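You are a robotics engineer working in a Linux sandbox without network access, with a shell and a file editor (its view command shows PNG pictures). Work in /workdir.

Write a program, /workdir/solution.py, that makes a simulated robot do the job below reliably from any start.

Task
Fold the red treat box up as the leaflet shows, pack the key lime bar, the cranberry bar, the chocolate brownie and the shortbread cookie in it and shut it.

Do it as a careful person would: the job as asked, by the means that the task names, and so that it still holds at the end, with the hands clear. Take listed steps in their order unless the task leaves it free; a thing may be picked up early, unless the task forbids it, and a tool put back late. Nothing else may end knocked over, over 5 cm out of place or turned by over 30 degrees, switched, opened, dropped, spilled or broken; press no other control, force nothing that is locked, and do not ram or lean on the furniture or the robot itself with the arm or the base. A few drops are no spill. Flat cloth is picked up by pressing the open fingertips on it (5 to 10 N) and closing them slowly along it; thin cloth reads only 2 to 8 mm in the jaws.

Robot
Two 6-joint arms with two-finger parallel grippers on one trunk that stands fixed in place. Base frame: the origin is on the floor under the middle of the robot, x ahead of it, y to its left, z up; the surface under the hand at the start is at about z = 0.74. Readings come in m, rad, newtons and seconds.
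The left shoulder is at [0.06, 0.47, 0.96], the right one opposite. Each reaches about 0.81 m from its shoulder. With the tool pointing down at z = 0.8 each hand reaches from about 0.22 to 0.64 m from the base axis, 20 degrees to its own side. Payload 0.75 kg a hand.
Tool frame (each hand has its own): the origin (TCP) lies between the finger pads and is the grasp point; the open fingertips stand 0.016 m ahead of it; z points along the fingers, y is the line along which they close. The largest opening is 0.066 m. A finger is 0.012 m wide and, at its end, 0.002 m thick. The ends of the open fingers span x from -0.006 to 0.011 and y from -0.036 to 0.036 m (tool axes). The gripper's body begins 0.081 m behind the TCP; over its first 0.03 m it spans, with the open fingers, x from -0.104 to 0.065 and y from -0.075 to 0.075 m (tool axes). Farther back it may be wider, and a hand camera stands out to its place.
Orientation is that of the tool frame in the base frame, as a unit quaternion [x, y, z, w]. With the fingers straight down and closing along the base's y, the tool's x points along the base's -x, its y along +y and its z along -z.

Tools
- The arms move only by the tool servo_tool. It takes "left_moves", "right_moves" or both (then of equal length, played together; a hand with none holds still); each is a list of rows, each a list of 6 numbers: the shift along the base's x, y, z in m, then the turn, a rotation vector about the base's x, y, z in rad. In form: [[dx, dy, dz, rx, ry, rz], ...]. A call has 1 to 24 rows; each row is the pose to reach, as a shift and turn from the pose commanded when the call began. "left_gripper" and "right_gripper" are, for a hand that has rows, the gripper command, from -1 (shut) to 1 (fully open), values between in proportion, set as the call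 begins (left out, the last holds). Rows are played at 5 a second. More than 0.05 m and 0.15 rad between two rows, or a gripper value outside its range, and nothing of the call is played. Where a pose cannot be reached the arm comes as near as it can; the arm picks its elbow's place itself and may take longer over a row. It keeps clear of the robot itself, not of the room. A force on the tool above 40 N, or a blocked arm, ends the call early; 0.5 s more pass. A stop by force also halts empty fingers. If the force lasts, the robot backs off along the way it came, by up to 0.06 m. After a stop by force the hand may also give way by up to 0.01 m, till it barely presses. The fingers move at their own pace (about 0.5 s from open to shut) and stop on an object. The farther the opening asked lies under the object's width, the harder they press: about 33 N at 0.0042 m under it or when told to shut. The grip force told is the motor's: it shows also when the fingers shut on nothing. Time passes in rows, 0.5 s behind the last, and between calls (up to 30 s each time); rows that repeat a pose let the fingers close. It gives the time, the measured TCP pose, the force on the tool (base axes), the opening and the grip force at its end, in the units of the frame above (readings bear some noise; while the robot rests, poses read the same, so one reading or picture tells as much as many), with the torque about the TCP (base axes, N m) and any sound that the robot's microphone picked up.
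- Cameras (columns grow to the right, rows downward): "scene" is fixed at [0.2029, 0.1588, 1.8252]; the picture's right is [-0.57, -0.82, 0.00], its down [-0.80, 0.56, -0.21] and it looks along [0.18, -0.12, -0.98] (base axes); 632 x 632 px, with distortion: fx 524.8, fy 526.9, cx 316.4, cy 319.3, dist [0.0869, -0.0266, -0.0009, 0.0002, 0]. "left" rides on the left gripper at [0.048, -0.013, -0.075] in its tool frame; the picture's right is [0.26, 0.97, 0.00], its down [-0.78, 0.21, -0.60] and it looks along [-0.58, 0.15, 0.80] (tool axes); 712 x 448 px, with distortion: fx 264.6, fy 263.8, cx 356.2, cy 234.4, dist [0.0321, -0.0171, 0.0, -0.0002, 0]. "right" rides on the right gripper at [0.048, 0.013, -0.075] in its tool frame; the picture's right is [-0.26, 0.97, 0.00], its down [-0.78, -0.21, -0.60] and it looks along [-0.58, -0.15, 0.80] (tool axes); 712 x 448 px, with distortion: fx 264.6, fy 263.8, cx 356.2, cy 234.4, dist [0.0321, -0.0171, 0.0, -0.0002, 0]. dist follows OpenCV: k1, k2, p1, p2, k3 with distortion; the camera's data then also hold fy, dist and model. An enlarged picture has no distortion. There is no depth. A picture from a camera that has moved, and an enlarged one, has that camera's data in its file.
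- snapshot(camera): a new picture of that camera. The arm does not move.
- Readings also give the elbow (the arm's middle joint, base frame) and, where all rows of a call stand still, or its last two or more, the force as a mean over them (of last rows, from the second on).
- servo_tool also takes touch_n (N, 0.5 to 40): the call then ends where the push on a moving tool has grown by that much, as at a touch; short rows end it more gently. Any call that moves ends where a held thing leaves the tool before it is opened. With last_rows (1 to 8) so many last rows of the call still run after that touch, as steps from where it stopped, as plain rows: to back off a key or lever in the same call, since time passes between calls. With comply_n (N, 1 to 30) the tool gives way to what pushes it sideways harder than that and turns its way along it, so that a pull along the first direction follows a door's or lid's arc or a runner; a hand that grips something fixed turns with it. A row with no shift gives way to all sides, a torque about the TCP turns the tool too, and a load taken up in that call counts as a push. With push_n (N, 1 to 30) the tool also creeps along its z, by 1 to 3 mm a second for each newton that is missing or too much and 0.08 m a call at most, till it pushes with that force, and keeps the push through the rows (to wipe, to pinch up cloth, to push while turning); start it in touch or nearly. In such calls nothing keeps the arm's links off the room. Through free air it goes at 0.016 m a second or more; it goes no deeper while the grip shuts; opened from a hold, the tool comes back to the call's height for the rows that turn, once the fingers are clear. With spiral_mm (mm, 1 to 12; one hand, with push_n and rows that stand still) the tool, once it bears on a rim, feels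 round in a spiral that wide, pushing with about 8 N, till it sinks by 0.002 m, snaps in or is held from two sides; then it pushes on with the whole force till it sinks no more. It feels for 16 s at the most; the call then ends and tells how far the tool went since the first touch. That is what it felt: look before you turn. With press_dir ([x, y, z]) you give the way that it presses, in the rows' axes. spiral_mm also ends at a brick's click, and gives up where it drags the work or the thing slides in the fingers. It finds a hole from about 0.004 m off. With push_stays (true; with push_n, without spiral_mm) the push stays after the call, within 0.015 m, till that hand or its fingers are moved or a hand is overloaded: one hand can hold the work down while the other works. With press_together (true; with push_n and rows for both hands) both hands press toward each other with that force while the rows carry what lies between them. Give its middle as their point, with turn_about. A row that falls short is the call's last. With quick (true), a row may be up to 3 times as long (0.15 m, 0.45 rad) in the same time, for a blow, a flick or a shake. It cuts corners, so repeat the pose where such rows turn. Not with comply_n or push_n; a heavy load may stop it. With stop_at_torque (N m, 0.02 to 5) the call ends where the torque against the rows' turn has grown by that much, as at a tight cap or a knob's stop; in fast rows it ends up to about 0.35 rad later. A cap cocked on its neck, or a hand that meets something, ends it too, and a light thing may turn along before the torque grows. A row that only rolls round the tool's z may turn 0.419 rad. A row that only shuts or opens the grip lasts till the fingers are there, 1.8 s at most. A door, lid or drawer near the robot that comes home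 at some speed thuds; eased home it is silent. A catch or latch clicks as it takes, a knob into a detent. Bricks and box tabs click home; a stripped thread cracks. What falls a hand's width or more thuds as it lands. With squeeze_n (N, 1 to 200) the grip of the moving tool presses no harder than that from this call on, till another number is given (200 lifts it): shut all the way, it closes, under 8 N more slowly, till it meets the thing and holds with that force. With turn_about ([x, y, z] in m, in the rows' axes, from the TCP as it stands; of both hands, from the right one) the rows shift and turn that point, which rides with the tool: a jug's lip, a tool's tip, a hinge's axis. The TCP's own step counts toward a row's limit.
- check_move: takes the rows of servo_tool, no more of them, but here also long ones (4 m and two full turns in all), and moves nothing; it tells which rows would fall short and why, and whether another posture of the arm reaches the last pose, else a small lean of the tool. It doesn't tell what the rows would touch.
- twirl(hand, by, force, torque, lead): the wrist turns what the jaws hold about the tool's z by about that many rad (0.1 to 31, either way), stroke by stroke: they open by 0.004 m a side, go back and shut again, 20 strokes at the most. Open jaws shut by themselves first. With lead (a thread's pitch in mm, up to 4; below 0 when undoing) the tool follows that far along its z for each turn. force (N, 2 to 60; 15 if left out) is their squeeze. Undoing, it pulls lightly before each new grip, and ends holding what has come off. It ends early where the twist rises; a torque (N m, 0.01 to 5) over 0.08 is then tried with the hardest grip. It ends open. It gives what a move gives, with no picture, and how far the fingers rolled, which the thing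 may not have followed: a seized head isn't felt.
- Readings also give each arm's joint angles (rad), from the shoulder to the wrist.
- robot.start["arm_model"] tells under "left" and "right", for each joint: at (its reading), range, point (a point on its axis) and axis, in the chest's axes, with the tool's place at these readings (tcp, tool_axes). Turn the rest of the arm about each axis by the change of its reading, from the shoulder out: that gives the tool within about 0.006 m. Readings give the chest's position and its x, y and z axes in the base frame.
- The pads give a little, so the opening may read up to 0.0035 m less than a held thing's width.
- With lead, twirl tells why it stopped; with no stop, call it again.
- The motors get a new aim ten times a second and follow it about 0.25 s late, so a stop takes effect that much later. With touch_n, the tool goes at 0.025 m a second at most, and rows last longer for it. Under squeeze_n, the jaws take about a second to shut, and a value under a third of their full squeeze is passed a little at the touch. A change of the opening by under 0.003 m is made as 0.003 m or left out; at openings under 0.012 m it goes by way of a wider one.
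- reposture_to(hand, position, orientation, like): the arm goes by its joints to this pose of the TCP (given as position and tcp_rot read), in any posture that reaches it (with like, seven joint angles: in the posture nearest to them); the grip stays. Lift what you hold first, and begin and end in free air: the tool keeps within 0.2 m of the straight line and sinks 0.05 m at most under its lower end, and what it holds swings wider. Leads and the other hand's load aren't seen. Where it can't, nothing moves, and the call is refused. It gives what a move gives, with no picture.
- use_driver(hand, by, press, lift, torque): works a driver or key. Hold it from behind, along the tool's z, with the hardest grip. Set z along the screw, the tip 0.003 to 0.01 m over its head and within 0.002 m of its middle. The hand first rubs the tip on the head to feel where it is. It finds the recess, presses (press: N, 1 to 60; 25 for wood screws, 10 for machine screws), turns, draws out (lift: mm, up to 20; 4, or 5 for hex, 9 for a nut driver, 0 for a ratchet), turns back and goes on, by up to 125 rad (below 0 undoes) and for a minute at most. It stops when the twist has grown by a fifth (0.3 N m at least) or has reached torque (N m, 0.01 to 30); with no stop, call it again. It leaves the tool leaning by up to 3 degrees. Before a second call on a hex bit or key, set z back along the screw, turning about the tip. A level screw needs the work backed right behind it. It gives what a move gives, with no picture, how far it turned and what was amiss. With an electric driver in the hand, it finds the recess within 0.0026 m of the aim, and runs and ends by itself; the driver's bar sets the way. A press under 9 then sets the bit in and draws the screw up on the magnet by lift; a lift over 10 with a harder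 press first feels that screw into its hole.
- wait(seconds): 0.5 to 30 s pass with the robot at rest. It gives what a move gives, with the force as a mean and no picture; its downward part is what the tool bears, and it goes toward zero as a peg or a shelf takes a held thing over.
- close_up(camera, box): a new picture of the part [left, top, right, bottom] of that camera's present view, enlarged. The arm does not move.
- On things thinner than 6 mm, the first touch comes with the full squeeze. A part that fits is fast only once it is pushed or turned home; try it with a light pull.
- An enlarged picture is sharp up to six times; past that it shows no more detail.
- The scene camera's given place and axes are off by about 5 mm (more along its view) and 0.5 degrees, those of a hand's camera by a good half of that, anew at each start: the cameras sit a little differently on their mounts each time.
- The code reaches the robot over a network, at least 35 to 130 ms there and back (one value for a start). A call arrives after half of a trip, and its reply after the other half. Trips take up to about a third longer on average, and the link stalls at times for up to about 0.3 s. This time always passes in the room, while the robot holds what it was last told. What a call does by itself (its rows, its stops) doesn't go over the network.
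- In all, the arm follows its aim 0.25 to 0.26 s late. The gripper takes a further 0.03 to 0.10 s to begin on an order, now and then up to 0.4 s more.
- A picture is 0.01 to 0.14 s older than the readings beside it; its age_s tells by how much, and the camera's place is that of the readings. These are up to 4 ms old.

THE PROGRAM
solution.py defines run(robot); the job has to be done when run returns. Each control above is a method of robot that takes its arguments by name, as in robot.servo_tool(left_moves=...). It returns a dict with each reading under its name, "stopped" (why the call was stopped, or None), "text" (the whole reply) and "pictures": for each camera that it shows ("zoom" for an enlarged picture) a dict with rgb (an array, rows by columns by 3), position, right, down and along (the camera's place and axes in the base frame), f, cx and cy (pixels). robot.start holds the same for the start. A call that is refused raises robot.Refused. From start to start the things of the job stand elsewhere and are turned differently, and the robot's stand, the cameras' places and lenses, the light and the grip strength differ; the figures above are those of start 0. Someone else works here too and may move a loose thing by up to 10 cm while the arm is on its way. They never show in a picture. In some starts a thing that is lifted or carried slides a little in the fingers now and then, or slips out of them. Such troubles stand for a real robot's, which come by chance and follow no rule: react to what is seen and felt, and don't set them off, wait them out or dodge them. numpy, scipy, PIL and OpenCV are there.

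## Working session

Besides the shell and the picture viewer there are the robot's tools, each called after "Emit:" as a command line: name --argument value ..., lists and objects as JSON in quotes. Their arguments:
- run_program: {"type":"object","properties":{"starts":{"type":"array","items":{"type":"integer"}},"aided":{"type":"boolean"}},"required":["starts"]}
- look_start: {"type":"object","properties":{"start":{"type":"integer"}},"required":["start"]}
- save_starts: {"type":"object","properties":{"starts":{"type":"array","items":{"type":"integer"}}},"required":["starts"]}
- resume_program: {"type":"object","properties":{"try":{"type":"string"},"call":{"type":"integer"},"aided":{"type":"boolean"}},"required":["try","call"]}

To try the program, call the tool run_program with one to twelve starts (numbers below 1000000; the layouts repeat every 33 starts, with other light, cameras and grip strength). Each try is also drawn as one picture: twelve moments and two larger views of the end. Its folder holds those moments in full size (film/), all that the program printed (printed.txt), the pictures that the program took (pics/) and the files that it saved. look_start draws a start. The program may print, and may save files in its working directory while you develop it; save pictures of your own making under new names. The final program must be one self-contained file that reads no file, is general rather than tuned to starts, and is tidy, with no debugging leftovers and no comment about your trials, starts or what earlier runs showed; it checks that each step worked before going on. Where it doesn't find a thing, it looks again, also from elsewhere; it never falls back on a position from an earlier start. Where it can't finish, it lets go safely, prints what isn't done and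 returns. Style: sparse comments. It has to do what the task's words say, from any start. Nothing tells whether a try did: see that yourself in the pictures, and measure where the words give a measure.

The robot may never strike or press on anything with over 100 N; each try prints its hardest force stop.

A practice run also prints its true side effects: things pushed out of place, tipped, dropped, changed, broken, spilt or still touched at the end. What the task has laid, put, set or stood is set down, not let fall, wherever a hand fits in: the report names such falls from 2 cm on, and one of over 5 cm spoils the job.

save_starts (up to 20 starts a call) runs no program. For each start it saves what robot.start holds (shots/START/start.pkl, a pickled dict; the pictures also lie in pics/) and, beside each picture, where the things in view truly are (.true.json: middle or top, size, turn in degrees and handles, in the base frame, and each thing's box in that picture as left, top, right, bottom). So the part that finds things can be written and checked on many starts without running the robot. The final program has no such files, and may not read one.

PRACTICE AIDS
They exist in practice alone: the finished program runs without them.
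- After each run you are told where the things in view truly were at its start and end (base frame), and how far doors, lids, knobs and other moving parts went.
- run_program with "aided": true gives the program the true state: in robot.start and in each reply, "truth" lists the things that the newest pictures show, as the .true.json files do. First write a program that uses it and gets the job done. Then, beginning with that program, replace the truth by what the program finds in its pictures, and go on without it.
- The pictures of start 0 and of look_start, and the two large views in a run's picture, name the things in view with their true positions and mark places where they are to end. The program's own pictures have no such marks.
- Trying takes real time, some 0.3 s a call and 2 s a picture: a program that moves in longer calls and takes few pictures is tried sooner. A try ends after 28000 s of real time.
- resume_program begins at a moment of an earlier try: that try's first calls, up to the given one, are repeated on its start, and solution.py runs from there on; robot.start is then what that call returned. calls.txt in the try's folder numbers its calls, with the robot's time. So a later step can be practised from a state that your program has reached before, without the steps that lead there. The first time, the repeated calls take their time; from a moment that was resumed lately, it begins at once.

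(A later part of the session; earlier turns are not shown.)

View /workdir/runs/069_start89/film.png

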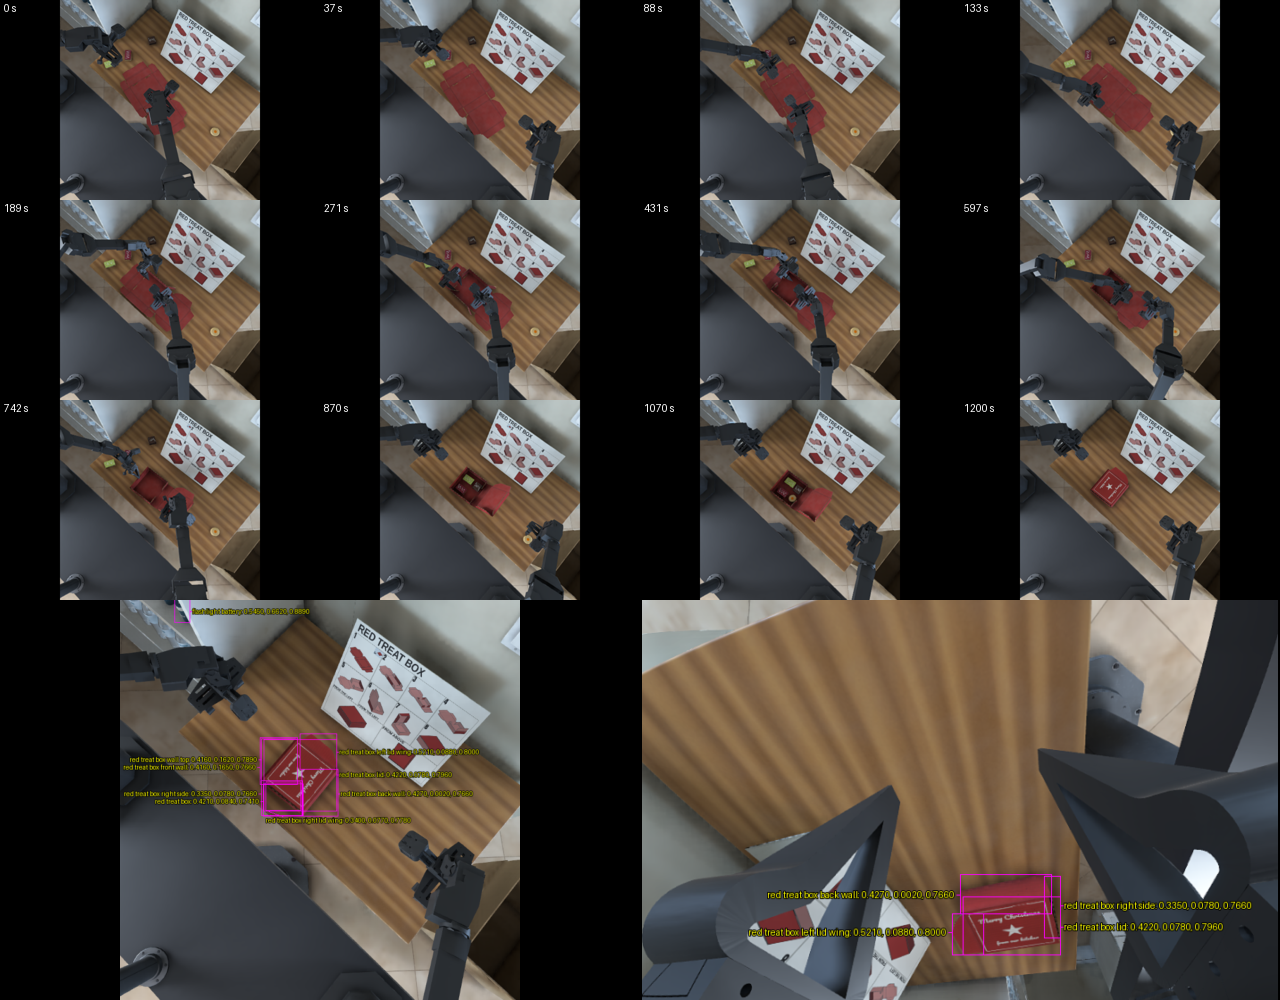

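```bash
cd /workdir && cat mk && wc -l lib/*.py && cat lib/c_bench.py
```

```text
#!/bin/bash
# ./mk            final build;  ./mk exp/X.py   build with dev hooks
F="lib/a_core.py lib/b_see.py lib/b_treat.py lib/c_bench.py lib/d_fold.py lib/e_pack.py lib/f_job.py"
if [ $# = 0 ]; then cat $F > solution.py; else cat $F lib/dev.py "$@" > solution.py; fi
python3 -m pyflakes solution.py 2>/dev/null | head; python3 -m py_compile solution.py
   336 lib/a_core.py
   336 lib/b_see.py
   103 lib/b_treat.py
   249 lib/c_bench.py
   370 lib/d_fold.py
   133 lib/dev.py
   299 lib/e_pack.py
   213 lib/f_job.py
    24 lib/k0.py
  2063 total


# ---------------------------------------------------------------- looking and basic moves

# Where the box is worked on, with its front wall toward the left arm or the right one.
PLACES = {"left": Box([0.415, 0.085, TABLE], np.diag([-1.0, -1, 1])),
          "right": Box([0.415, -0.085, TABLE], np.diag([-1.0, 1, 1]))}
OTHER = {"front": "rear", "rear": "front"}
INWARD = {"front": 1, "rear": -1}
RESTS = {"front": (15, -250, -12), "rear": (0, 445, 0)}
MAP_X, MAP_Y = np.arange(0.2, 0.9, 0.005), np.arange(-0.6, 0.7, 0.005)


def leaning(arm, p, tilt, aside=0, roll=0):
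    """Tool axes at p, tilted away from the shoulder and to the left, then rolled (degrees)."""
    out = unit((p - arm.shoulder) * [1, 1, 0])
    left = cross(UP, out)
    z = unit(out * np.tan(np.radians(tilt)) + left * np.tan(np.radians(aside)) - UP)
    return rot(-z * np.radians(roll)) @ frame(z, left)


def touching(p, axes, force=(0, 0, 0)):
    """The pose at which the lower corner of slanted fingertips is as high as p."""
    return Pose(p + UP * 0.0045 * abs(axes[2, 0]), axes, force)


class Bench:
    """Both arms, their cameras, and what is known of the box and the treats."""

    def __init__(self, robot):
        self.body = Body(robot)
        self.box, self.treats, self.packed, self.views, self.blind = self.place, {}, set(), [], []
        self.table, self.edge = np.zeros((len(MAP_X), len(MAP_Y)), np.uint8), 0.36

    @property
    def place(self):
        return PLACES[self.body["front"].name]

    def view(self, camera, part=None):
        """A new picture, with a hand's camera where it truly is."""
        view = View(self.body.look(camera, part))
        if camera in HANDS:
            arm = self.body[camera]
            view.p, view.R = arm.camera(arm.read)
        return view

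    def chart(self, view):
        """Adds to the map of where the table is open from above."""
        colours, seen = top_view(view, TABLE, MAP_X, MAP_Y)
        wood = seen & (shares(colours, wood_colour(view))["wood"] > 0.5)
        self.table |= cv2.morphologyEx(wood.astype(np.uint8), cv2.MORPH_OPEN, np.ones((5, 5)))
        things = [corners[:, :2] for corners in self.box.slabs()]
        things += [treat.outline(0.012) for treat in self.treats.values()]
        covered = painted(self.table.shape, [(xy - [MAP_X[0], MAP_Y[0]])[:, ::-1] / 0.005 for xy in things])
        # The flat box may overhang the table's front edge.
        self.table |= (covered > 0) & (MAP_X[:, None] > 0.31)
        self.edge = MAP_Y[self.table[abs(MAP_X - 0.62) < 0.17].mean(0) > 0.3].max(initial=self.edge)

    def margins(self, points):
        """How far within the open table these places are; negative beyond it."""
        table = cv2.morphologyEx(self.table, cv2.MORPH_CLOSE, np.ones((7, 7))) * (MAP_Y > self.edge - TABLE_WIDTH)
        depth = cv2.distanceTransform(table, cv2.DIST_L2, 3) - cv2.distanceTransform(1 - table, cv2.DIST_L2, 3)
        cells = np.round((points[..., :2] - [MAP_X[0], MAP_Y[0]]) / 0.005).astype(int)
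        cells = np.clip(cells, 0, np.array(table.shape) - 1)
        return depth[cells[..., 0], cells[..., 1]] * 0.005

    def intrusion(self, hand, q):
        """How much too near the arm comes to the tall furniture that stands at the table's left edge."""
        corners = self.body[hand].corners(q)
        return max(np.minimum(corners[:, 0] - 0.38, corners[:, 1] - self.edge + 0.02).max(), 0)

    def travel(self, hand, q):
        """Goes to q through free air: straight, or by way of postures higher up and farther from the left edge."""
        arm, ways, here = self.body[hand], [], self.body[hand].actual()
        if self.intrusion(hand, arm.read) > 0.008 or here.p[1] > self.edge + 0.04:
            clear = [max(here.p[0] - 0.04, 0.26), min(here.p[1], self.edge - 0.14), here.p[2]]
            self.body.move(**{hand: [(Pose(clear, here.R), 0.02)]})
        for rise, swing in ((0, 0), (0.1, 0), (0.1, 0.12), (0.2, 0), (0.2, 0.25), (0.3, 0), (0.3, 0.35),
                            (0.45, 0), (0.45, 0.35)):
            by = np.array([-swing * arm.sense, -rise, 0, 0, 0, 0])
            way = [arm.read, arm.read + by, q + by, q] if rise else [arm.read, q]
            postures = np.vstack([np.linspace(a, b, 12) for a, b in zip(way, way[1:])])
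            lows = [-arm.pose(posture).p[2] for posture in postures]
            intrusions = [self.intrusion(hand, posture) for posture in postures]
            fault = sum(max(max(values) - max(values[0], values[-1]) - 0.008, 0) for values in (lows, intrusions))
            ways.append((fault, way))
        for fault, way in sorted(ways, key=lambda pair: pair[0]):
            if fault < 0.008:
                try:
                    for goal in way[1:]:
                        self.body.anchor(hand, goal)
                    return
                except Refusal:
                    pass
        raise Trouble(f"the {arm.name} arm finds no way")

    def hover(self, hand, pose):
        """Brings the open hand to a pose for looking, or as near to it as the furniture allows."""
        arm = self.body[hand]
        for aside in np.arange(0, 0.2, 0.01):
            q = arm.solve(pose.shifted([0, -aside, 0]))
            if q is not None and not self.intrusion(hand, q):
                break
        else:
            raise Trouble(f"the {arm.name} hand cannot reach {np.round(pose.p, 3)}")
        if abs(q - arm.read).max() > 0.04:
            self.travel(hand, q)
        self.body.open(hand, 0.066)

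    def rest(self, *hands):
        """Parks the hands beyond the box's ends, from where their cameras see all of it between the open fingers."""
        for hand in hands:
            x, y, lean = RESTS[hand]
            self.hover(hand, Pose(self.place.at(x, y, 210), self.place.tool(0, lean, (0, -INWARD[hand]))))

    def stand_back(self):
        """Lets go of the box and brings both hands to rest."""
        for hand in HANDS:
            arm = self.body[hand]
            for _ in range(3):
                try:
                    if arm.actual().p[2] < TABLE + 0.06:
                        self.lift(hand)
                    self.rest(hand)
                    break
                except Trouble as trouble:
                    print(f"the {arm.name} hand is held up: {trouble}")

    def back_out(self):
        """Draws hands that may be caught in the box back along their fingers."""
        for hand, arm in self.body.arms.items():
            here = arm.actual()
            if here.p[2] < TABLE + 0.17 and np.linalg.norm(self.box.cloud() - here.p, axis=1).min() < 0.04:
                with suppress(Trouble):
                    if 0.002 < arm.opening < 0.03:
                        self.body.open(hand, 0.04)
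                    self.body.move(**{hand: [here, (here.shifted(here.R[:, 2] * -0.05), 0.01)]})

    def attempt(self, what, action, done, tries=4):
        """Repeats an action till it is seen to have worked."""
        for count in range(tries):
            try:
                action(count)
            except Trouble as trouble:
                print(f"{what}: {trouble}")
                self.back_out()
            self.stand_back()
            if done():
                return
        raise Trouble(f"could not {what}")

    def find_blank(self, views):
        """Finds the flat box, whichever way round it lies, and gives the hands their parts. Tells if it was seen."""
        found = {name: find_box(views, place, range(-90, 90, 3)) for name, place in PLACES.items()}
        name = max(found, key=lambda name: found[name][1])
        if name != self.body["front"].name:
            self.body.swap()
        self.box, share = found[name]
        return share > 0.3

    def survey(self):
        """Finds the table's edge and the flat box with the scene camera, before and after the arms have moved."""
        views = []
        for _ in range(2):
            whole = self.view("scene")
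            corners = whole.project([[x, y, TABLE] for x in (0.2, 0.68) for y in (-0.32, 0.42)])
            part = np.clip([corners.min(0), corners.max(0)], 0, np.array(whole.rgb.shape[1::-1]) - 1).ravel()
            views += [whole, self.view("scene", part)]
            self.chart(whole)
            self.rest(*HANDS[::-1])
        if not self.find_blank(views[::2]) and not self.find_blank([self.view(hand) for hand in HANDS]):
            raise Trouble("the flat box was not found")
        self.box = fit_box(views[1::2], self.box)[0]
        self.chart(views[2])
        self.rest(*HANDS)

    def calibrate(self, hand):
        """Finds the arm's errors from pictures of the flat box. Tells whether they agree."""
        arm, sightings, misfits, turn = self.body[hand], [], np.zeros(0), -self.body[hand].sense
        postures = [arm.aim]
        for along, height, tilt, aside, roll in (
                (60, 0.2, 0, 0, 0), (60, 0.12, 25, 20, -40), (20, 0.16, 15, -25, -85), (40, 0.1, 35, 0, -15),
                (0, 0.13, 20, 25, 45), (30, 0.17, 10, 0, 90), (60, 0.1, 0, -20, 30), (0, 0.2, 30, 0, 140),
                (-30, 0.09, 30, 0, 0)):
            target = self.box.at(0, 40 - INWARD[hand] * along)
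            for extra in range(0, 30, 5):
                R = leaning(arm, target, tilt + extra, turn * aside, turn * roll)
                sight = R @ unit([-0.2, 0, 1])
                q = arm.solve(Pose(np.clip(target + sight * height / sight[2], [0.33, -1, 0], [0.46, 1, 2]), R))
                if q is not None and abs(q[4]) > 0.25 and not self.intrusion(hand, q):
                    postures.insert(-1, q)
                    break
        self.body.open(hand, 0.066)
        for q in postures:
            self.travel(hand, q)
            view = self.view(hand)
            information, count = fit_view(view, self.box, (36, 28, 20, 12, 6, 4, 3, 3)[min(len(sightings), 2):])
            if count > 60:
                sightings.append((arm.read, view.p, view.R, np.linalg.inv(information)))
                misfits = arm.calibrate(sightings)
        return (misfits < 4).sum() >= 7

    def locate(self, outcomes=()):
        """Finds the box anew in both hands' pictures, with those of these sets of angles that fit best."""
        self.views = [self.view(hand) for hand in HANDS]
        self.box = max(map(self.box.folded, outcomes), key=lambda box: cover(self.views, box), default=self.box)
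        self.refit()
        nearby, doubt = self.box, mismatch(self.views, self.box)
        if doubt > 0.06:
            self.box = find_box(self.views, self.box, range(-48, 49, 4))[0]
            self.refit()
            if mismatch(self.views, self.box) > doubt - 0.01 - 0.8 * np.linalg.norm(self.box.p - nearby.p):
                self.box = nearby

    def refit(self):
        """Fits the box's place to the last pictures, and the angles of those creases that they show well."""
        locked = self.box.angles["inner"] > 90
        bent = [name for name in NAMES if self.box.angles[name] and not (locked and name.endswith("side"))]
        box, spread, _ = fit_box(self.views, self.box, bent, bend=8, reaches=(12, 8, 5, 3, 3))
        shown = {name: box.angles[name] for name, doubt in zip(bent, spread[3:])
                 if doubt < 1 and name.endswith(("side", "back"))}
        self.box = Box(box.p, box.R, self.box.angles | shown)

    def stands(self, name, angle, slack, low=0):
        """Whether the last pictures show this crease within slack of the angle, or past it."""
        self.box.angles[name] = angle
        seen = gauge(self.views, self.box, name, low, angle + 15)
        if seen < angle - slack:
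            self.box.angles[name] = seen
        self.refit()
        return seen >= angle - slack

    def approach(self, hand, pose, opening, height=0.05):
        """Brings the hand over the pose, with its fingers this far apart."""
        q = self.body[hand].solve(pose.shifted(UP * height))
        if q is None:
            raise Trouble(f"the {self.body[hand].name} hand cannot reach {np.round(pose.p, 3)}")
        self.body.open(hand, opening)
        self.travel(hand, q)

    def press(self, force, **poses):
        self.body.move(**{hand: [pose.shifted(UP * 0.008), (pose, 0.004), pose.pressing(-UP * force)]
                          for hand, pose in poses.items()})

    def lift(self, *hands, height=0.07):
        """Eases off where the hands are, and raises them."""
        spots = {hand: Pose(self.body[hand].actual().p, self.body[hand].goal().R) for hand in hands}
        self.body.move(**{hand: [here, (here.shifted(UP * 0.008), 0.004), here.shifted(UP * height)]
                          for hand, here in spots.items()})
```

```bash
cd /workdir && cat lib/f_job.py && cat lib/e_pack.py
```

```text
# ---------------------------------------------------------------- the job

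class Job(Folding, Packing):
    """The steps of the job, each repeated till it is seen or felt to have worked."""

    def get_ready(self):
        for _ in range(3):
            self.survey()
            if all(self.calibrate(hand) for hand in HANDS):
                break
        else:
            raise Trouble("the arms could not be calibrated")
        # From here on, places are reckoned from the arms rather than from the scene camera.
        common = sum(arm.shift for arm in self.body.arms.values()) * [0.5, 0.5, 0]
        for arm in self.body.arms.values():
            arm.shift = arm.shift - common
        self.box.p -= common
        self.stand_back()
        self.locate()
        self.search(list(TREATS))
        self.make_room()
        for name in TREATS:
            if self.stranded(name):
                self.pass_over(name)

    def in_place(self, shift, turn):
        return np.linalg.norm(self.box.p - self.place.p) < shift and abs(self.box.yaw - self.place.yaw) < turn

    def room_from(self, name):
        """The room that a treat has to leave; one that is still to be passed over need only let the box by."""
        return self.room(() if name in self.treats and self.stranded(name) else ROOM)

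    def in_the_way(self, name):
        room = self.room_from(name)
        return name not in self.treats or any(depth_in(room, point) > 0 for point in self.treats[name].outline())

    def pass_over(self, name):
        """Hands a treat to the other hand by way of the flat lid."""
        def action(_):
            if name not in self.treats:
                self.search([name])
            if self.stranded(name):
                self.bring(name, (35, 122), OPEN)
            else:
                self.park(name, self.room())

        self.attempt(f"pass the {name} over", action, lambda: not (self.in_the_way(name) or self.stranded(name)), 10)

    def make_room(self, slack=0.012):
        """Moves the treats out of the way, and the box to where both hands can work on it."""
        for name in TREATS:
            if name not in self.packed and self.in_the_way(name):
                self.attempt(f"move the {name} aside", lambda _: self.park(name, self.room_from(name)),
                             lambda: not self.in_the_way(name), 5)
        if not self.in_place(slack, slack * 4):
            self.attempt("slide the box into place", lambda _: self.drag_box(),
                         lambda: self.locate() or self.in_place(0.015, 0.07), 8)

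    def step(self, what, action, done, tries=5, outcomes=()):
        """A step on the box, which is brought back first if it has been shifted far."""
        def act(count):
            if (count or not self.in_place(0.019, 0.12)) and self.box.angles["lid"] < 60:
                self.make_room(0.012 if count < 2 else 0.007)
            action(count)

        self.attempt(what, act, lambda: self.locate(outcomes) or done(), tries)

    def prise_up(self, name, hand, along, axes, span, tilt, width=None):
        def action(count):
            crease = Crease(self.box, name, along, width)
            held = self.prise(hand, crease, self.box.tool(*axes), span, tilt, (15, 17, 13)[count % 3])
            self.box.angles[name] = PRISED * held

        self.box.angles[name] = 0
        self.step(f"prise up the {name}", action, lambda: self.box.angles[name], 8)

    def fold_flaps(self, *names):
        def prise(name, flap):
            self.prise_up(name, flap.hand, flap.prise_at, (*flap.prise_lean, flap.camera), flap.span, 24)

        def fold(name, flap, extra=0):
            if self.box.angles[name] < PRISED / 2:
                prise(name, flap)
            self.pin(OTHER[flap.hand], flap.pin_at)
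            axes = self.box.tool(*flap.fold_lean, flap.camera)
            self.overfold(flap.hand, Crease(self.box, name, flap.fold_at), axes, flap.over + extra)
            self.box.angles |= {name: flap.stays} | {ear: -20 for ear in NAMES if PANELS[ear][0] == name}

        for name in names:
            prise(name, FLAPS[name])
        for name in names:
            flap = FLAPS[name]
            self.step(f"fold the {name} up", lambda _: fold(name, flap), lambda: self.stands(name, flap.stays, 20))
            # A wing that does not lean inward would land on its side wall.
            if "wing" in name and not self.stands(name, flap.stays, 0):
                self.step(f"fold the {name} in", lambda _: fold(name, flap, 3),
                          lambda: self.stands(name, flap.stays, 20))

    def fold_sides(self):
        self.fold_flaps("far side", "near side")

    def ear_angle(self, name):
        """An ear that is folded in shows only by its cut edges."""
        angle, clarity = gauge_ear(self.views, self.box, name)
        if clarity <= 0.9:
            angle = gauge(self.views, self.box.folded({name: 0}), name, -60, 30) or 1
        self.box.angles[name] = angle
        return angle

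    def fold_ears(self):
        for hand, end, pin_at, over, least in (("front", -1, 50, 152, 78), ("rear", 1, -108, 165, 88)):
            ears = {f"{SIDES[side]} {'front' if end < 0 else 'back'} ear": side for side in (-1, 1)}

            def action(count):
                self.pin(OTHER[hand], pin_at)
                for name, side in ears.items():
                    if self.box.angles[name] < least:
                        self.fold_ear(hand, side, end, self.box.angles[name], over + count * 2)
                        self.box.angles[name] = over * 0.6

            for name in ears:
                self.ear_angle(name)
            self.step("fold the ears in", action, lambda: min([self.ear_angle(name) for name in ears]) >= least)

    def fold_front(self):
        def stand_up(count):
            if count == 2 or not self.box.angles["inner"]:
                self.prise_up("inner", "front", 0, (8, 0, (1, 0)), 0.048, 30, 0.0449)
            self.pin("rear", 62, 42)
            self.raise_front()

        def crease(_):
            self.pin("rear", 62, 42)
            self.square_sides()
            self.crease_top()
            self.box.angles |= {"front": 50, "top": 55, "inner": 15}

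        def lock(_):
            self.pin("rear", 62, 42)
            self.roll_front()
            self.seat_tabs()
            if self.body.clicks:
                self.box.angles |= {name: 90 for name in NAMES if "front" in name}
                self.box.angles |= {"top": 82, "inner": 98, "near side": 95, "far side": 95}

        self.step("stand the front wall up", stand_up, lambda: self.stands("front", 45, 20))
        self.step("crease the front wall's top", crease, lambda: self.box.angles["top"] and self.stands("top", 55, 10))
        self.body.clicks = 0
        self.step("lock the front wall's tabs", lock, lambda: self.body.clicks and self.stands("front", 90, 15))

    def fold_lid(self):
        self.fold_flaps("far wing", "near wing")
        self.fold_flaps("flap")

    def fold_back(self):
        def action(_):
            self.pin_front(18)
            if self.box.angles["back"] < 20:
                self.lift_lid()
                self.box.angles["back"] = 28
            self.raise_back()
            self.box.angles["back"] = 42

        self.step("stand the back wall up", action, lambda: self.stands("back", 42, 9))

    def pack(self):
        for _ in range(4):
            for name in TREATS:
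                if name not in self.packed:
                    self.attempt(f"pack the {name}", lambda _: self.stow(name),
                                 lambda: self.locate() or name in self.packed, 8)
            self.look_inside()
            forward = [name for name in sorted(self.packed) if self.box.local(self.treats[name].p)[1] < -30]
            for name in forward:
                self.attempt(f"draw the {name} back", lambda _: self.draw_back(name), lambda: self.locate() or True)
            if len(self.packed) == len(TREATS) and not forward:
                break
        if len(self.packed) < len(TREATS):
            raise Trouble("not all the treats are seen in the box")

    def shut(self):
        def action(_):
            gape = 180 - self.box.angles["back"] - self.box.angles["lid"]
            if gape < 25:
                self.catch_lid(gape)
                self.tuck_flap(max(gape, 12))
            elif self.box.angles["lid"]:
                self.swing_bent_lid()
                self.tuck_flap(21)
            else:
                self.swing_lid()
                self.tuck_flap(32)

        sprung = [{"back": 48, "lid": lid, "flap": 70} for lid in (0, 22, 45)]
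        self.step("shut the lid", action, lambda: self.box.angles["lid"] == 90 and self.stands("lid", 90, 7), 5,
                  [dict.fromkeys(("back", "lid", "flap"), 90), *sprung])


def run(robot):
    job = Job(robot)
    steps = [("make ready", job.get_ready), ("fold the sides", job.fold_sides), ("fold the ears", job.fold_ears),
             ("fold the front wall", job.fold_front), ("fold the lid's wings and flap", job.fold_lid),
             ("fold the back wall", job.fold_back), ("pack the treats", job.pack), ("shut the box", job.shut)]
    for i, (_, step) in enumerate(steps):
        try:
            step()
        except Trouble as trouble:
            job.stand_back()
            print(f"Stopped: {trouble}. Not done: {', '.join(what for what, _ in steps[i:])}.")
            return
    print("The box is folded, packed and shut.")


# ---------------------------------------------------------------- handling the treats

BITE, SQUEEZE = 0.0045, 4
# The slants of a grasp, along a treat and across it, for which there is room in the open and in the box (degrees).
OPEN, NARROW = ((0, 10, 20, 30, 40, 45), (0, 8, -8, 14, -14)), ((0, 8, 15, 22), (0,))
# The room that the hands need around the box while they fold it (mm).
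ROOM = [(s * x, y) for x, y in ((60, -230), (170, -140), (170, 290), (60, 370)) for s in (1, -1)]
LOOKOUTS = [(0.26, 0.4, 0.98), (0.42, 0.31, 0.95), (0.3, 0.2, 1.0), (0.44, 0.22, 0.98)]


def heading(v):
    return np.arctan2(v[1], v[0])


def depth_in(hull, point):
    return cv2.pointPolygonTest(hull, (float(point[0]), float(point[1])), True)


class Packing(Bench):
    """Finding, moving and packing the treats."""

    def nearer_hand(self, p):
        return "front" if self.place.local(p)[1] < 145 else "rear"

    def search(self, names):
        """Finds these treats, from one lookout after another."""
        best, views = dict.fromkeys(names, (0.12, None)), []
        first = self.nearer_hand(self.treats[names[0]].p) if names[0] in self.treats else "front"
        for pair in (LOOKOUTS[:2], LOOKOUTS[2:]):
            for hand in (first, OTHER[first]):
                for spot in pair:
                    if min(score for score, _ in best.values()) < 0.4:
                        p = np.array(spot) * [1, -self.body[hand].sense, 1]
                        self.hover(hand, Pose(p, leaning(self.body[hand], p, 0)))
                        views.append(self.view(hand))
                        for name in names:
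                            treat, score = find_treat(views[-1], name, self.box)
                            best[name] = max(best[name], (score, treat), key=lambda pair: pair[0])
                self.rest(hand)
        for name, (score, treat) in best.items():
            if treat is None:
                treat, score = find_treat(self.view("scene"), name, self.box)
                if score < 0.12:
                    raise Trouble(f"the {name} was not found")
            self.treats[name] = treat
        for view in views:
            self.chart(view)

    def grasp(self, treat, turn, lean, cant):
        """The pose that takes the treat across, turned and slanted along it and across it (degrees)."""
        along, across = rot(UP * (treat.yaw + np.radians(turn))).T[:2]
        R = frame(along * np.tan(np.radians(lean)) + across * np.tan(np.radians(cant)) - UP, across)
        height = BITE + 0.02 * abs(sin(cant)) - 0.002 * abs(sin(lean))
        return touching(treat.p + UP * height + R[:, 2] * [0.005, 0.005, 0], R)

    def path(self, treat, goal):
        """The places that a treat is carried through: low, but clear of the other treats and of the box."""
        points = np.linspace(treat.p, goal, 4 + int(np.linalg.norm(goal - treat.p) / 0.025))
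        cloud = np.vstack([self.box.cloud(), *[[*corner, TABLE + TALL + 0.006] for other in self.treats.values()
                                               if other is not treat for corner in other.outline()]])
        gaps = np.linalg.norm(points[:, None, :2] - cloud[:, :2], axis=2)
        points[:, 2] = np.maximum((cloud[:, 2] + 0.014 - np.maximum(gaps - 0.055, 0) * 1.5).max(1), TABLE + 0.026)
        return np.vstack([points, goal])

    def route(self, treat, grasp, path, turn):
        """The hand's poses along the path, turning the treat by this much on the way."""
        turns = [rot(UP * turn * part) for part in np.append(np.linspace(0, 1, len(path) - 1), 1)]
        return [Pose(p + R @ (grasp.p - treat.p), R @ grasp.R) for p, R in zip(path, turns)]

    def blindness(self, grasp):
        """How often a treat was not seen where it should be from over such a grasp."""
        return sum(np.linalg.norm(old.p - grasp.p) < 0.015 and np.linalg.norm(rotvec(old.R.T @ grasp.R)) < 0.7
                   for old in self.blind)

    def plan(self, hand, treat, goal, way, slants):
        """The best way to take the treat and bring it to the goal with its length along way: the grasp's angles and
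        the turn. None if there is none."""
        arm, path, options = self.body[hand], self.path(treat, goal), []
        cloud = self.box.cloud()
        walls = np.vstack([cloud[cloud[:, 2] > TABLE + 0.01, :2], arm.shoulder[:2]])
        others = [other.outline().astype(np.float32) for other in self.treats.values() if other is not treat]
        margin = unit((treat.p - arm.shoulder) * [1, 1, 0]) * 0.01
        step = 30 if treat.round else 90 if treat.length == treat.width else 180
        for angles in product(range(0, 360, step), *slants):
            pose = self.grasp(treat, *angles)
            q = arm.solve(pose)
            fingers = [pose.p + pose.R @ [x, side * y, z] for x in (-0.008, 0.007) for side in (1, -1)
                       for y, z in ((0.033, 0), (0.041, -0.016))]
            gap = min([-depth_in(outline, finger) for outline in others for finger in fingers], default=1)
            if (q is None or gap < 0.003 or q[1] > arm.range[1, 1] - 0.08 or self.intrusion(hand, q)
                    or (pose.p + HAND @ pose.R.T)[:, 2].min() < TABLE + 0.03
                    or any(arm.solve(pose.shifted(by)) is None for by in (UP * 0.08, margin))):
                continue
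            gap = min(gap, *[np.linalg.norm(walls - finger[:2], axis=1).min() for finger in fingers])
            short = (heading(way) - treat.yaw - np.radians(angles[0]) + np.pi) % (2 * np.pi) - np.pi
            for turn in (short, short - np.copysign(2 * np.pi, short)):
                poses = [pose.shifted(UP * 0.08), pose, *self.route(treat, pose, path, turn)]
                # What stands at the back of the table leans away.
                corners = np.vstack([pose.p + HAND @ pose.R.T for pose in poses])
                corners[:, 0] = np.maximum(corners[:, 0] - 0.5 * (corners[:, 2] - TABLE), 0.36)
                risk = max(0.02 - self.margins(corners).min(), 0) + max(0.012 - gap, 0) * 5
                effort = abs(angles[1]) / 10 + abs(angles[2]) / 4 + abs(turn) * 0.3 + self.blindness(pose) * 3
                options.append((effort + risk * 100, angles, turn, poses))
        for _, angles, turn, poses in sorted(options, key=lambda option: option[0]):
            try:
                rows = self.body.trace(hand, poses[1:], (arm.solve(poses[0]), np.zeros(3)))
            except Trouble:
                continue
            awkward = any(self.intrusion(hand, q) or abs(q[4]) < 0.15 for q, _ in rows)
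            if rows[-1][0][1] < arm.range[1, 1] - 0.13 and not awkward:
                return angles, turn
        return None

    def mind_neighbours(self, view, treat):
        """Makes sure that no other treat has come to lie next to this one."""
        for name in sorted(set(TREATS) - self.packed - {treat.name}):
            seen, score = find_treat(view, name, self.box, treat.p, 0.08)
            known = [other.p for other in self.treats.values()]
            if score > 0.3 and np.linalg.norm(np.array(known) - seen.p, axis=1).min() > 0.025:
                self.treats[name] = seen
                raise Trouble(f"the {name} has been moved")

    def confirm(self, view, treat, grasp, slack):
        """The treat as seen from over the grasp, provided that it still lies within slack of its place."""
        name, period = treat.name, np.pi / 2 if treat.length == treat.width else np.pi
        seen, score = find_treat(view, name, self.box, treat.p, z=treat.p[2])
        twist = 0 if treat.round else (seen.yaw - treat.yaw + period / 2) % period - period / 2
        seen.yaw, self.treats[name] = treat.yaw + twist, seen
        if score < 0.15 or np.linalg.norm(seen.p - treat.p) > slack or abs(twist) > slack * 20:
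            # Glare or shadow may be the reason as well, so another grasp is preferred if it is found here again.
            self.blind.append(grasp)
            if score < 0.15:
                del self.treats[name]
            raise Trouble(f"the {name} is no longer seen in its place")
        return seen

    def move_treat(self, hand, name, goal, way, angles, turn):
        """Takes a treat as planned, once a close look shows it there, and sets it down at the goal."""
        arm, treat = self.body[hand], self.treats[name]
        grasp, yaw = self.grasp(treat, *angles), treat.yaw + turn
        self.approach(hand, grasp, 0.066, 0.08)
        view = self.view(hand)
        treat = self.confirm(view, treat, grasp, 0.03)
        self.mind_neighbours(view, treat)
        grasp = self.grasp(treat, *angles)
        self.body.move(**{hand: [(grasp.shifted(UP * 0.024), 0.02)]})
        if not self.blindness(grasp):
            treat = self.confirm(self.view(hand), treat, grasp, 0.008)
            grasp = self.grasp(treat, *angles)
        self.body.move(**{hand: [grasp.shifted(UP * 0.024), (grasp, 0.006)]})
        poses = self.route(treat, grasp, self.path(treat, goal), yaw - treat.yaw)
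        rows = self.body.trace(hand, [(poses[0], 0.012), *poses[1:-1], (poses[-1].shifted(UP * 0.012), 0.015),
                                      (poses[-1], 0.004)])
        self.body.grip(hand, 0, SQUEEZE, 12)
        del self.treats[name]
        try:
            if not treat.width - 0.012 < arm.opening < treat.width + 0.007:
                raise Trouble(f"the {name} is not in the fingers")
            self.body.play({hand: rows}, holding=True)
        except Trouble:
            self.put_back(hand, [grasp, *poses[:-1]])
            raise
        self.treats[name] = Treat(name, goal, heading(way))
        self.body.open(hand, treat.width + 0.009)
        self.body.move(**{hand: [(poses[-1].shifted(UP * 0.024), 0.008),
                                 *[pose.shifted(UP * 0.02) for pose in poses[-2::-1] if pose.p[2] > TABLE + 0.045]]})

    def put_back(self, hand, poses):
        """After a mishap: takes what may still be in the fingers back along its way, and raises the hand."""
        arm = self.body[hand]
        self.body.grip(hand, 0, SQUEEZE, 8)
        if arm.opening > 0.025:
            reached = np.argmin([np.linalg.norm(pose.p - arm.actual().p) for pose in poses])
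            self.body.move(**{hand: [*poses[reached:0:-1], (poses[0], 0.005)]})
        self.body.open(hand, 0.064)
        here = arm.actual()
        self.body.move(**{hand: [here.shifted(UP * np.clip(TABLE + 0.09 - here.p[2], 0.03, 0.08))]})

    def room(self, corners=ROOM):
        """The part of the table that the box needs on the way to its place, together with these corners there."""
        box, place = self.box, self.place
        between = Box((box.p + place.p) / 2, rot(rotvec(place.R @ box.R.T) / 2) @ box.R, box.angles)
        points = np.vstack([*[place.at(*corner) for corner in corners], *box.slabs(), *between.slabs(),
                            *place.folded(box.angles).slabs()])
        return cv2.convexHull(points[:, :2].astype(np.float32))

    def stranded(self, name):
        """Whether the treat lies by a hand that cannot reach its place in the box."""
        arm = self.body[self.nearer_hand(self.treats[name].p)]
        return np.linalg.norm((self.place.at(*TREATS[name][3]) - arm.shoulder)[:2]) > 0.625

    def free_spot(self, hand, name, room):
        """A place on the table within the hand's easy reach, clear of the room and of the other treats."""
        spots = np.array([(x, y, TABLE) for x in MAP_X[::2] if 0.32 < x < 0.6 for y in MAP_Y[::2]])
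        spots = spots[abs(np.linalg.norm((spots - self.body[hand].shoulder)[:, :2], axis=1) - 0.41) < 0.14]
        clear = np.min([self.margins(spots) - 0.04, self.edge - 0.1 - spots[:, 1],
                        [-depth_in(room, p) - 0.036 for p in spots],
                        *[np.linalg.norm(spots - other.p, axis=1) - 0.08
                          for other in self.treats.values() if other.name != name]], 0)
        return spots[np.argmax(np.minimum(clear, 0.012) - 0.03 * np.linalg.norm(spots - self.treats[name].p, axis=1))]

    def park(self, name, room):
        """Moves a treat to a free place from where it is easily taken."""
        if name not in self.treats:
            self.search([name])
        treat = self.treats[name]
        hand = self.nearer_hand(treat.p)
        goal = self.free_spot(hand, name, room)
        way = goal - self.body[hand].shoulder
        plan = self.plan(hand, treat, goal, way, OPEN)
        if plan is None:
            self.draw_nearer(hand, self.treats.pop(name), goal)
        else:
            self.move_treat(hand, name, goal, way, *plan)

    def draw_nearer(self, hand, treat, goal):
        """Draws a treat that the fingers cannot take where it lies into the open, under a light fingertip."""
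        arm, card = self.body[hand], self.box.cloud()[:, :2]

        def reach(p):
            return np.linalg.norm((p - arm.shoulder)[:2])

        def drawbacks(by):
            end, way = treat.p + by, np.linspace(treat.p + by / 4, treat.p + by, 6)[:, :2]
            gaps = np.array([np.linalg.norm(way - other.p[:2], axis=1).min() for other in self.treats.values()])
            faults = [reach(end) - 0.55, end[1] - self.edge + 0.1, 0.04 - self.margins(end),
                      0.04 - np.linalg.norm(way[:, None] - card, axis=2).min(), *(0.15 - 2 * gaps)]
            return np.linalg.norm(end - goal) + 5 * np.maximum(faults, 0).sum()

        inward = min((np.array([cos(a), sin(a), 0]) * length
                      for a in range(0, 360, 15) for length in (0.05, 0.08, 0.11)), key=drawbacks)
        for slant in product((0, 15, 30, 40), (0, -90 * arm.sense)):
            start, end = (touching(p + UP * TALL, leaning(arm, p, np.interp(reach(p), [0.56, 0.72], [8, 48]), *slant))
                          for p in (treat.p + unit(inward) * 0.008, treat.p + inward))
            q = arm.solve(start)
            if q is not None and not self.intrusion(hand, q):
                break
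        else:
            raise Trouble(f"the {treat.name} cannot be reached")
        self.approach(hand, start, 0, 0.025)
        self.press(3, **{hand: start})
        for _ in range(3):
            # Close to the shoulder, so light a force is lost in a millimetre or two.
            sunk = UP * min(arm.actual().p[2] - start.p[2], 0)
            start, end = start.shifted(sunk), end.shifted(sunk)
            self.body.move(**{hand: [start.pressing(-UP * 3)]})
        self.body.move(**{hand: [(end.pressing(unit(inward) - UP * 3), 0.006)]})
        self.lift(hand)

    def bring(self, name, spot, slants):
        """Puts a treat on this spot of the box and tells so; one that lies awkwardly is only brought nearer."""
        if name not in self.treats:
            self.search([name])
        treat = self.treats[name]
        hand = self.nearer_hand(treat.p)
        goal, way = self.box.at(*spot, CARD * 1000), self.box.way(0, INWARD[hand])
        plan = self.plan(hand, treat, goal, way, slants)
        if plan is None:
            corners = np.vstack(self.box.slabs())
            corners = np.vstack([corners + self.box.way(0, -0.03), corners])
            self.park(name, cv2.convexHull(corners[:, :2].astype(np.float32)))
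        else:
            self.move_treat(hand, name, goal, way, *plan)
        return plan is not None

    def stow(self, name):
        if self.bring(name, TREATS[name][3], NARROW):
            self.packed.add(name)

    def draw_back(self, name):
        """Shifts a bar in the box away from the front wall, where the lid's flap has to go."""
        treat, way = self.treats[name], self.box.way(0, 1)
        grasp = self.grasp(treat, 0 if np.cos(treat.yaw - heading(way)) > 0 else 180, 5, 0)
        goal = grasp.shifted(way * (-25 - self.box.local(treat.p)[1]) / 1000)
        self.approach("front", grasp, treat.width + 0.01, 0.08)
        self.body.move(front=[(grasp.shifted(UP * 0.024), 0.02), (grasp, 0.006)])
        self.body.grip("front", 0, SQUEEZE, 12)
        self.body.move(front=[(pose, 0.003) for pose in (grasp.shifted(UP * 0.003), goal.shifted(UP * 0.003), goal)])
        self.body.open("front", treat.width + 0.009)
        self.body.move(front=[(goal.shifted(UP * 0.024), 0.008), goal.shifted(UP * 0.08)])

    def look_inside(self):
        """Sees from above whether the packed treats lie in the box, and forgets those that do not."""
        unseen = set(self.packed)
        for y, lean in ((-45, 12), (-20, 5), (-70, 28)):
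            if unseen:
                self.approach("front", Pose(self.box.at(0, y, 130), self.box.tool(0, lean, (0, -1))), 0.066, 0)
                view = self.view("front")
            for name in sorted(unseen):
                treat, score = find_treat(view, name, self.box, self.box.p, 0.075, TABLE + CARD)
                if score > 0.1 and np.all(abs(self.box.local(treat.p)[:2]) < [70, 62]):
                    self.treats[name] = treat
                    unseen.remove(name)
        for name in unseen:
            self.packed.remove(name)
            del self.treats[name]
        self.rest("front")
```

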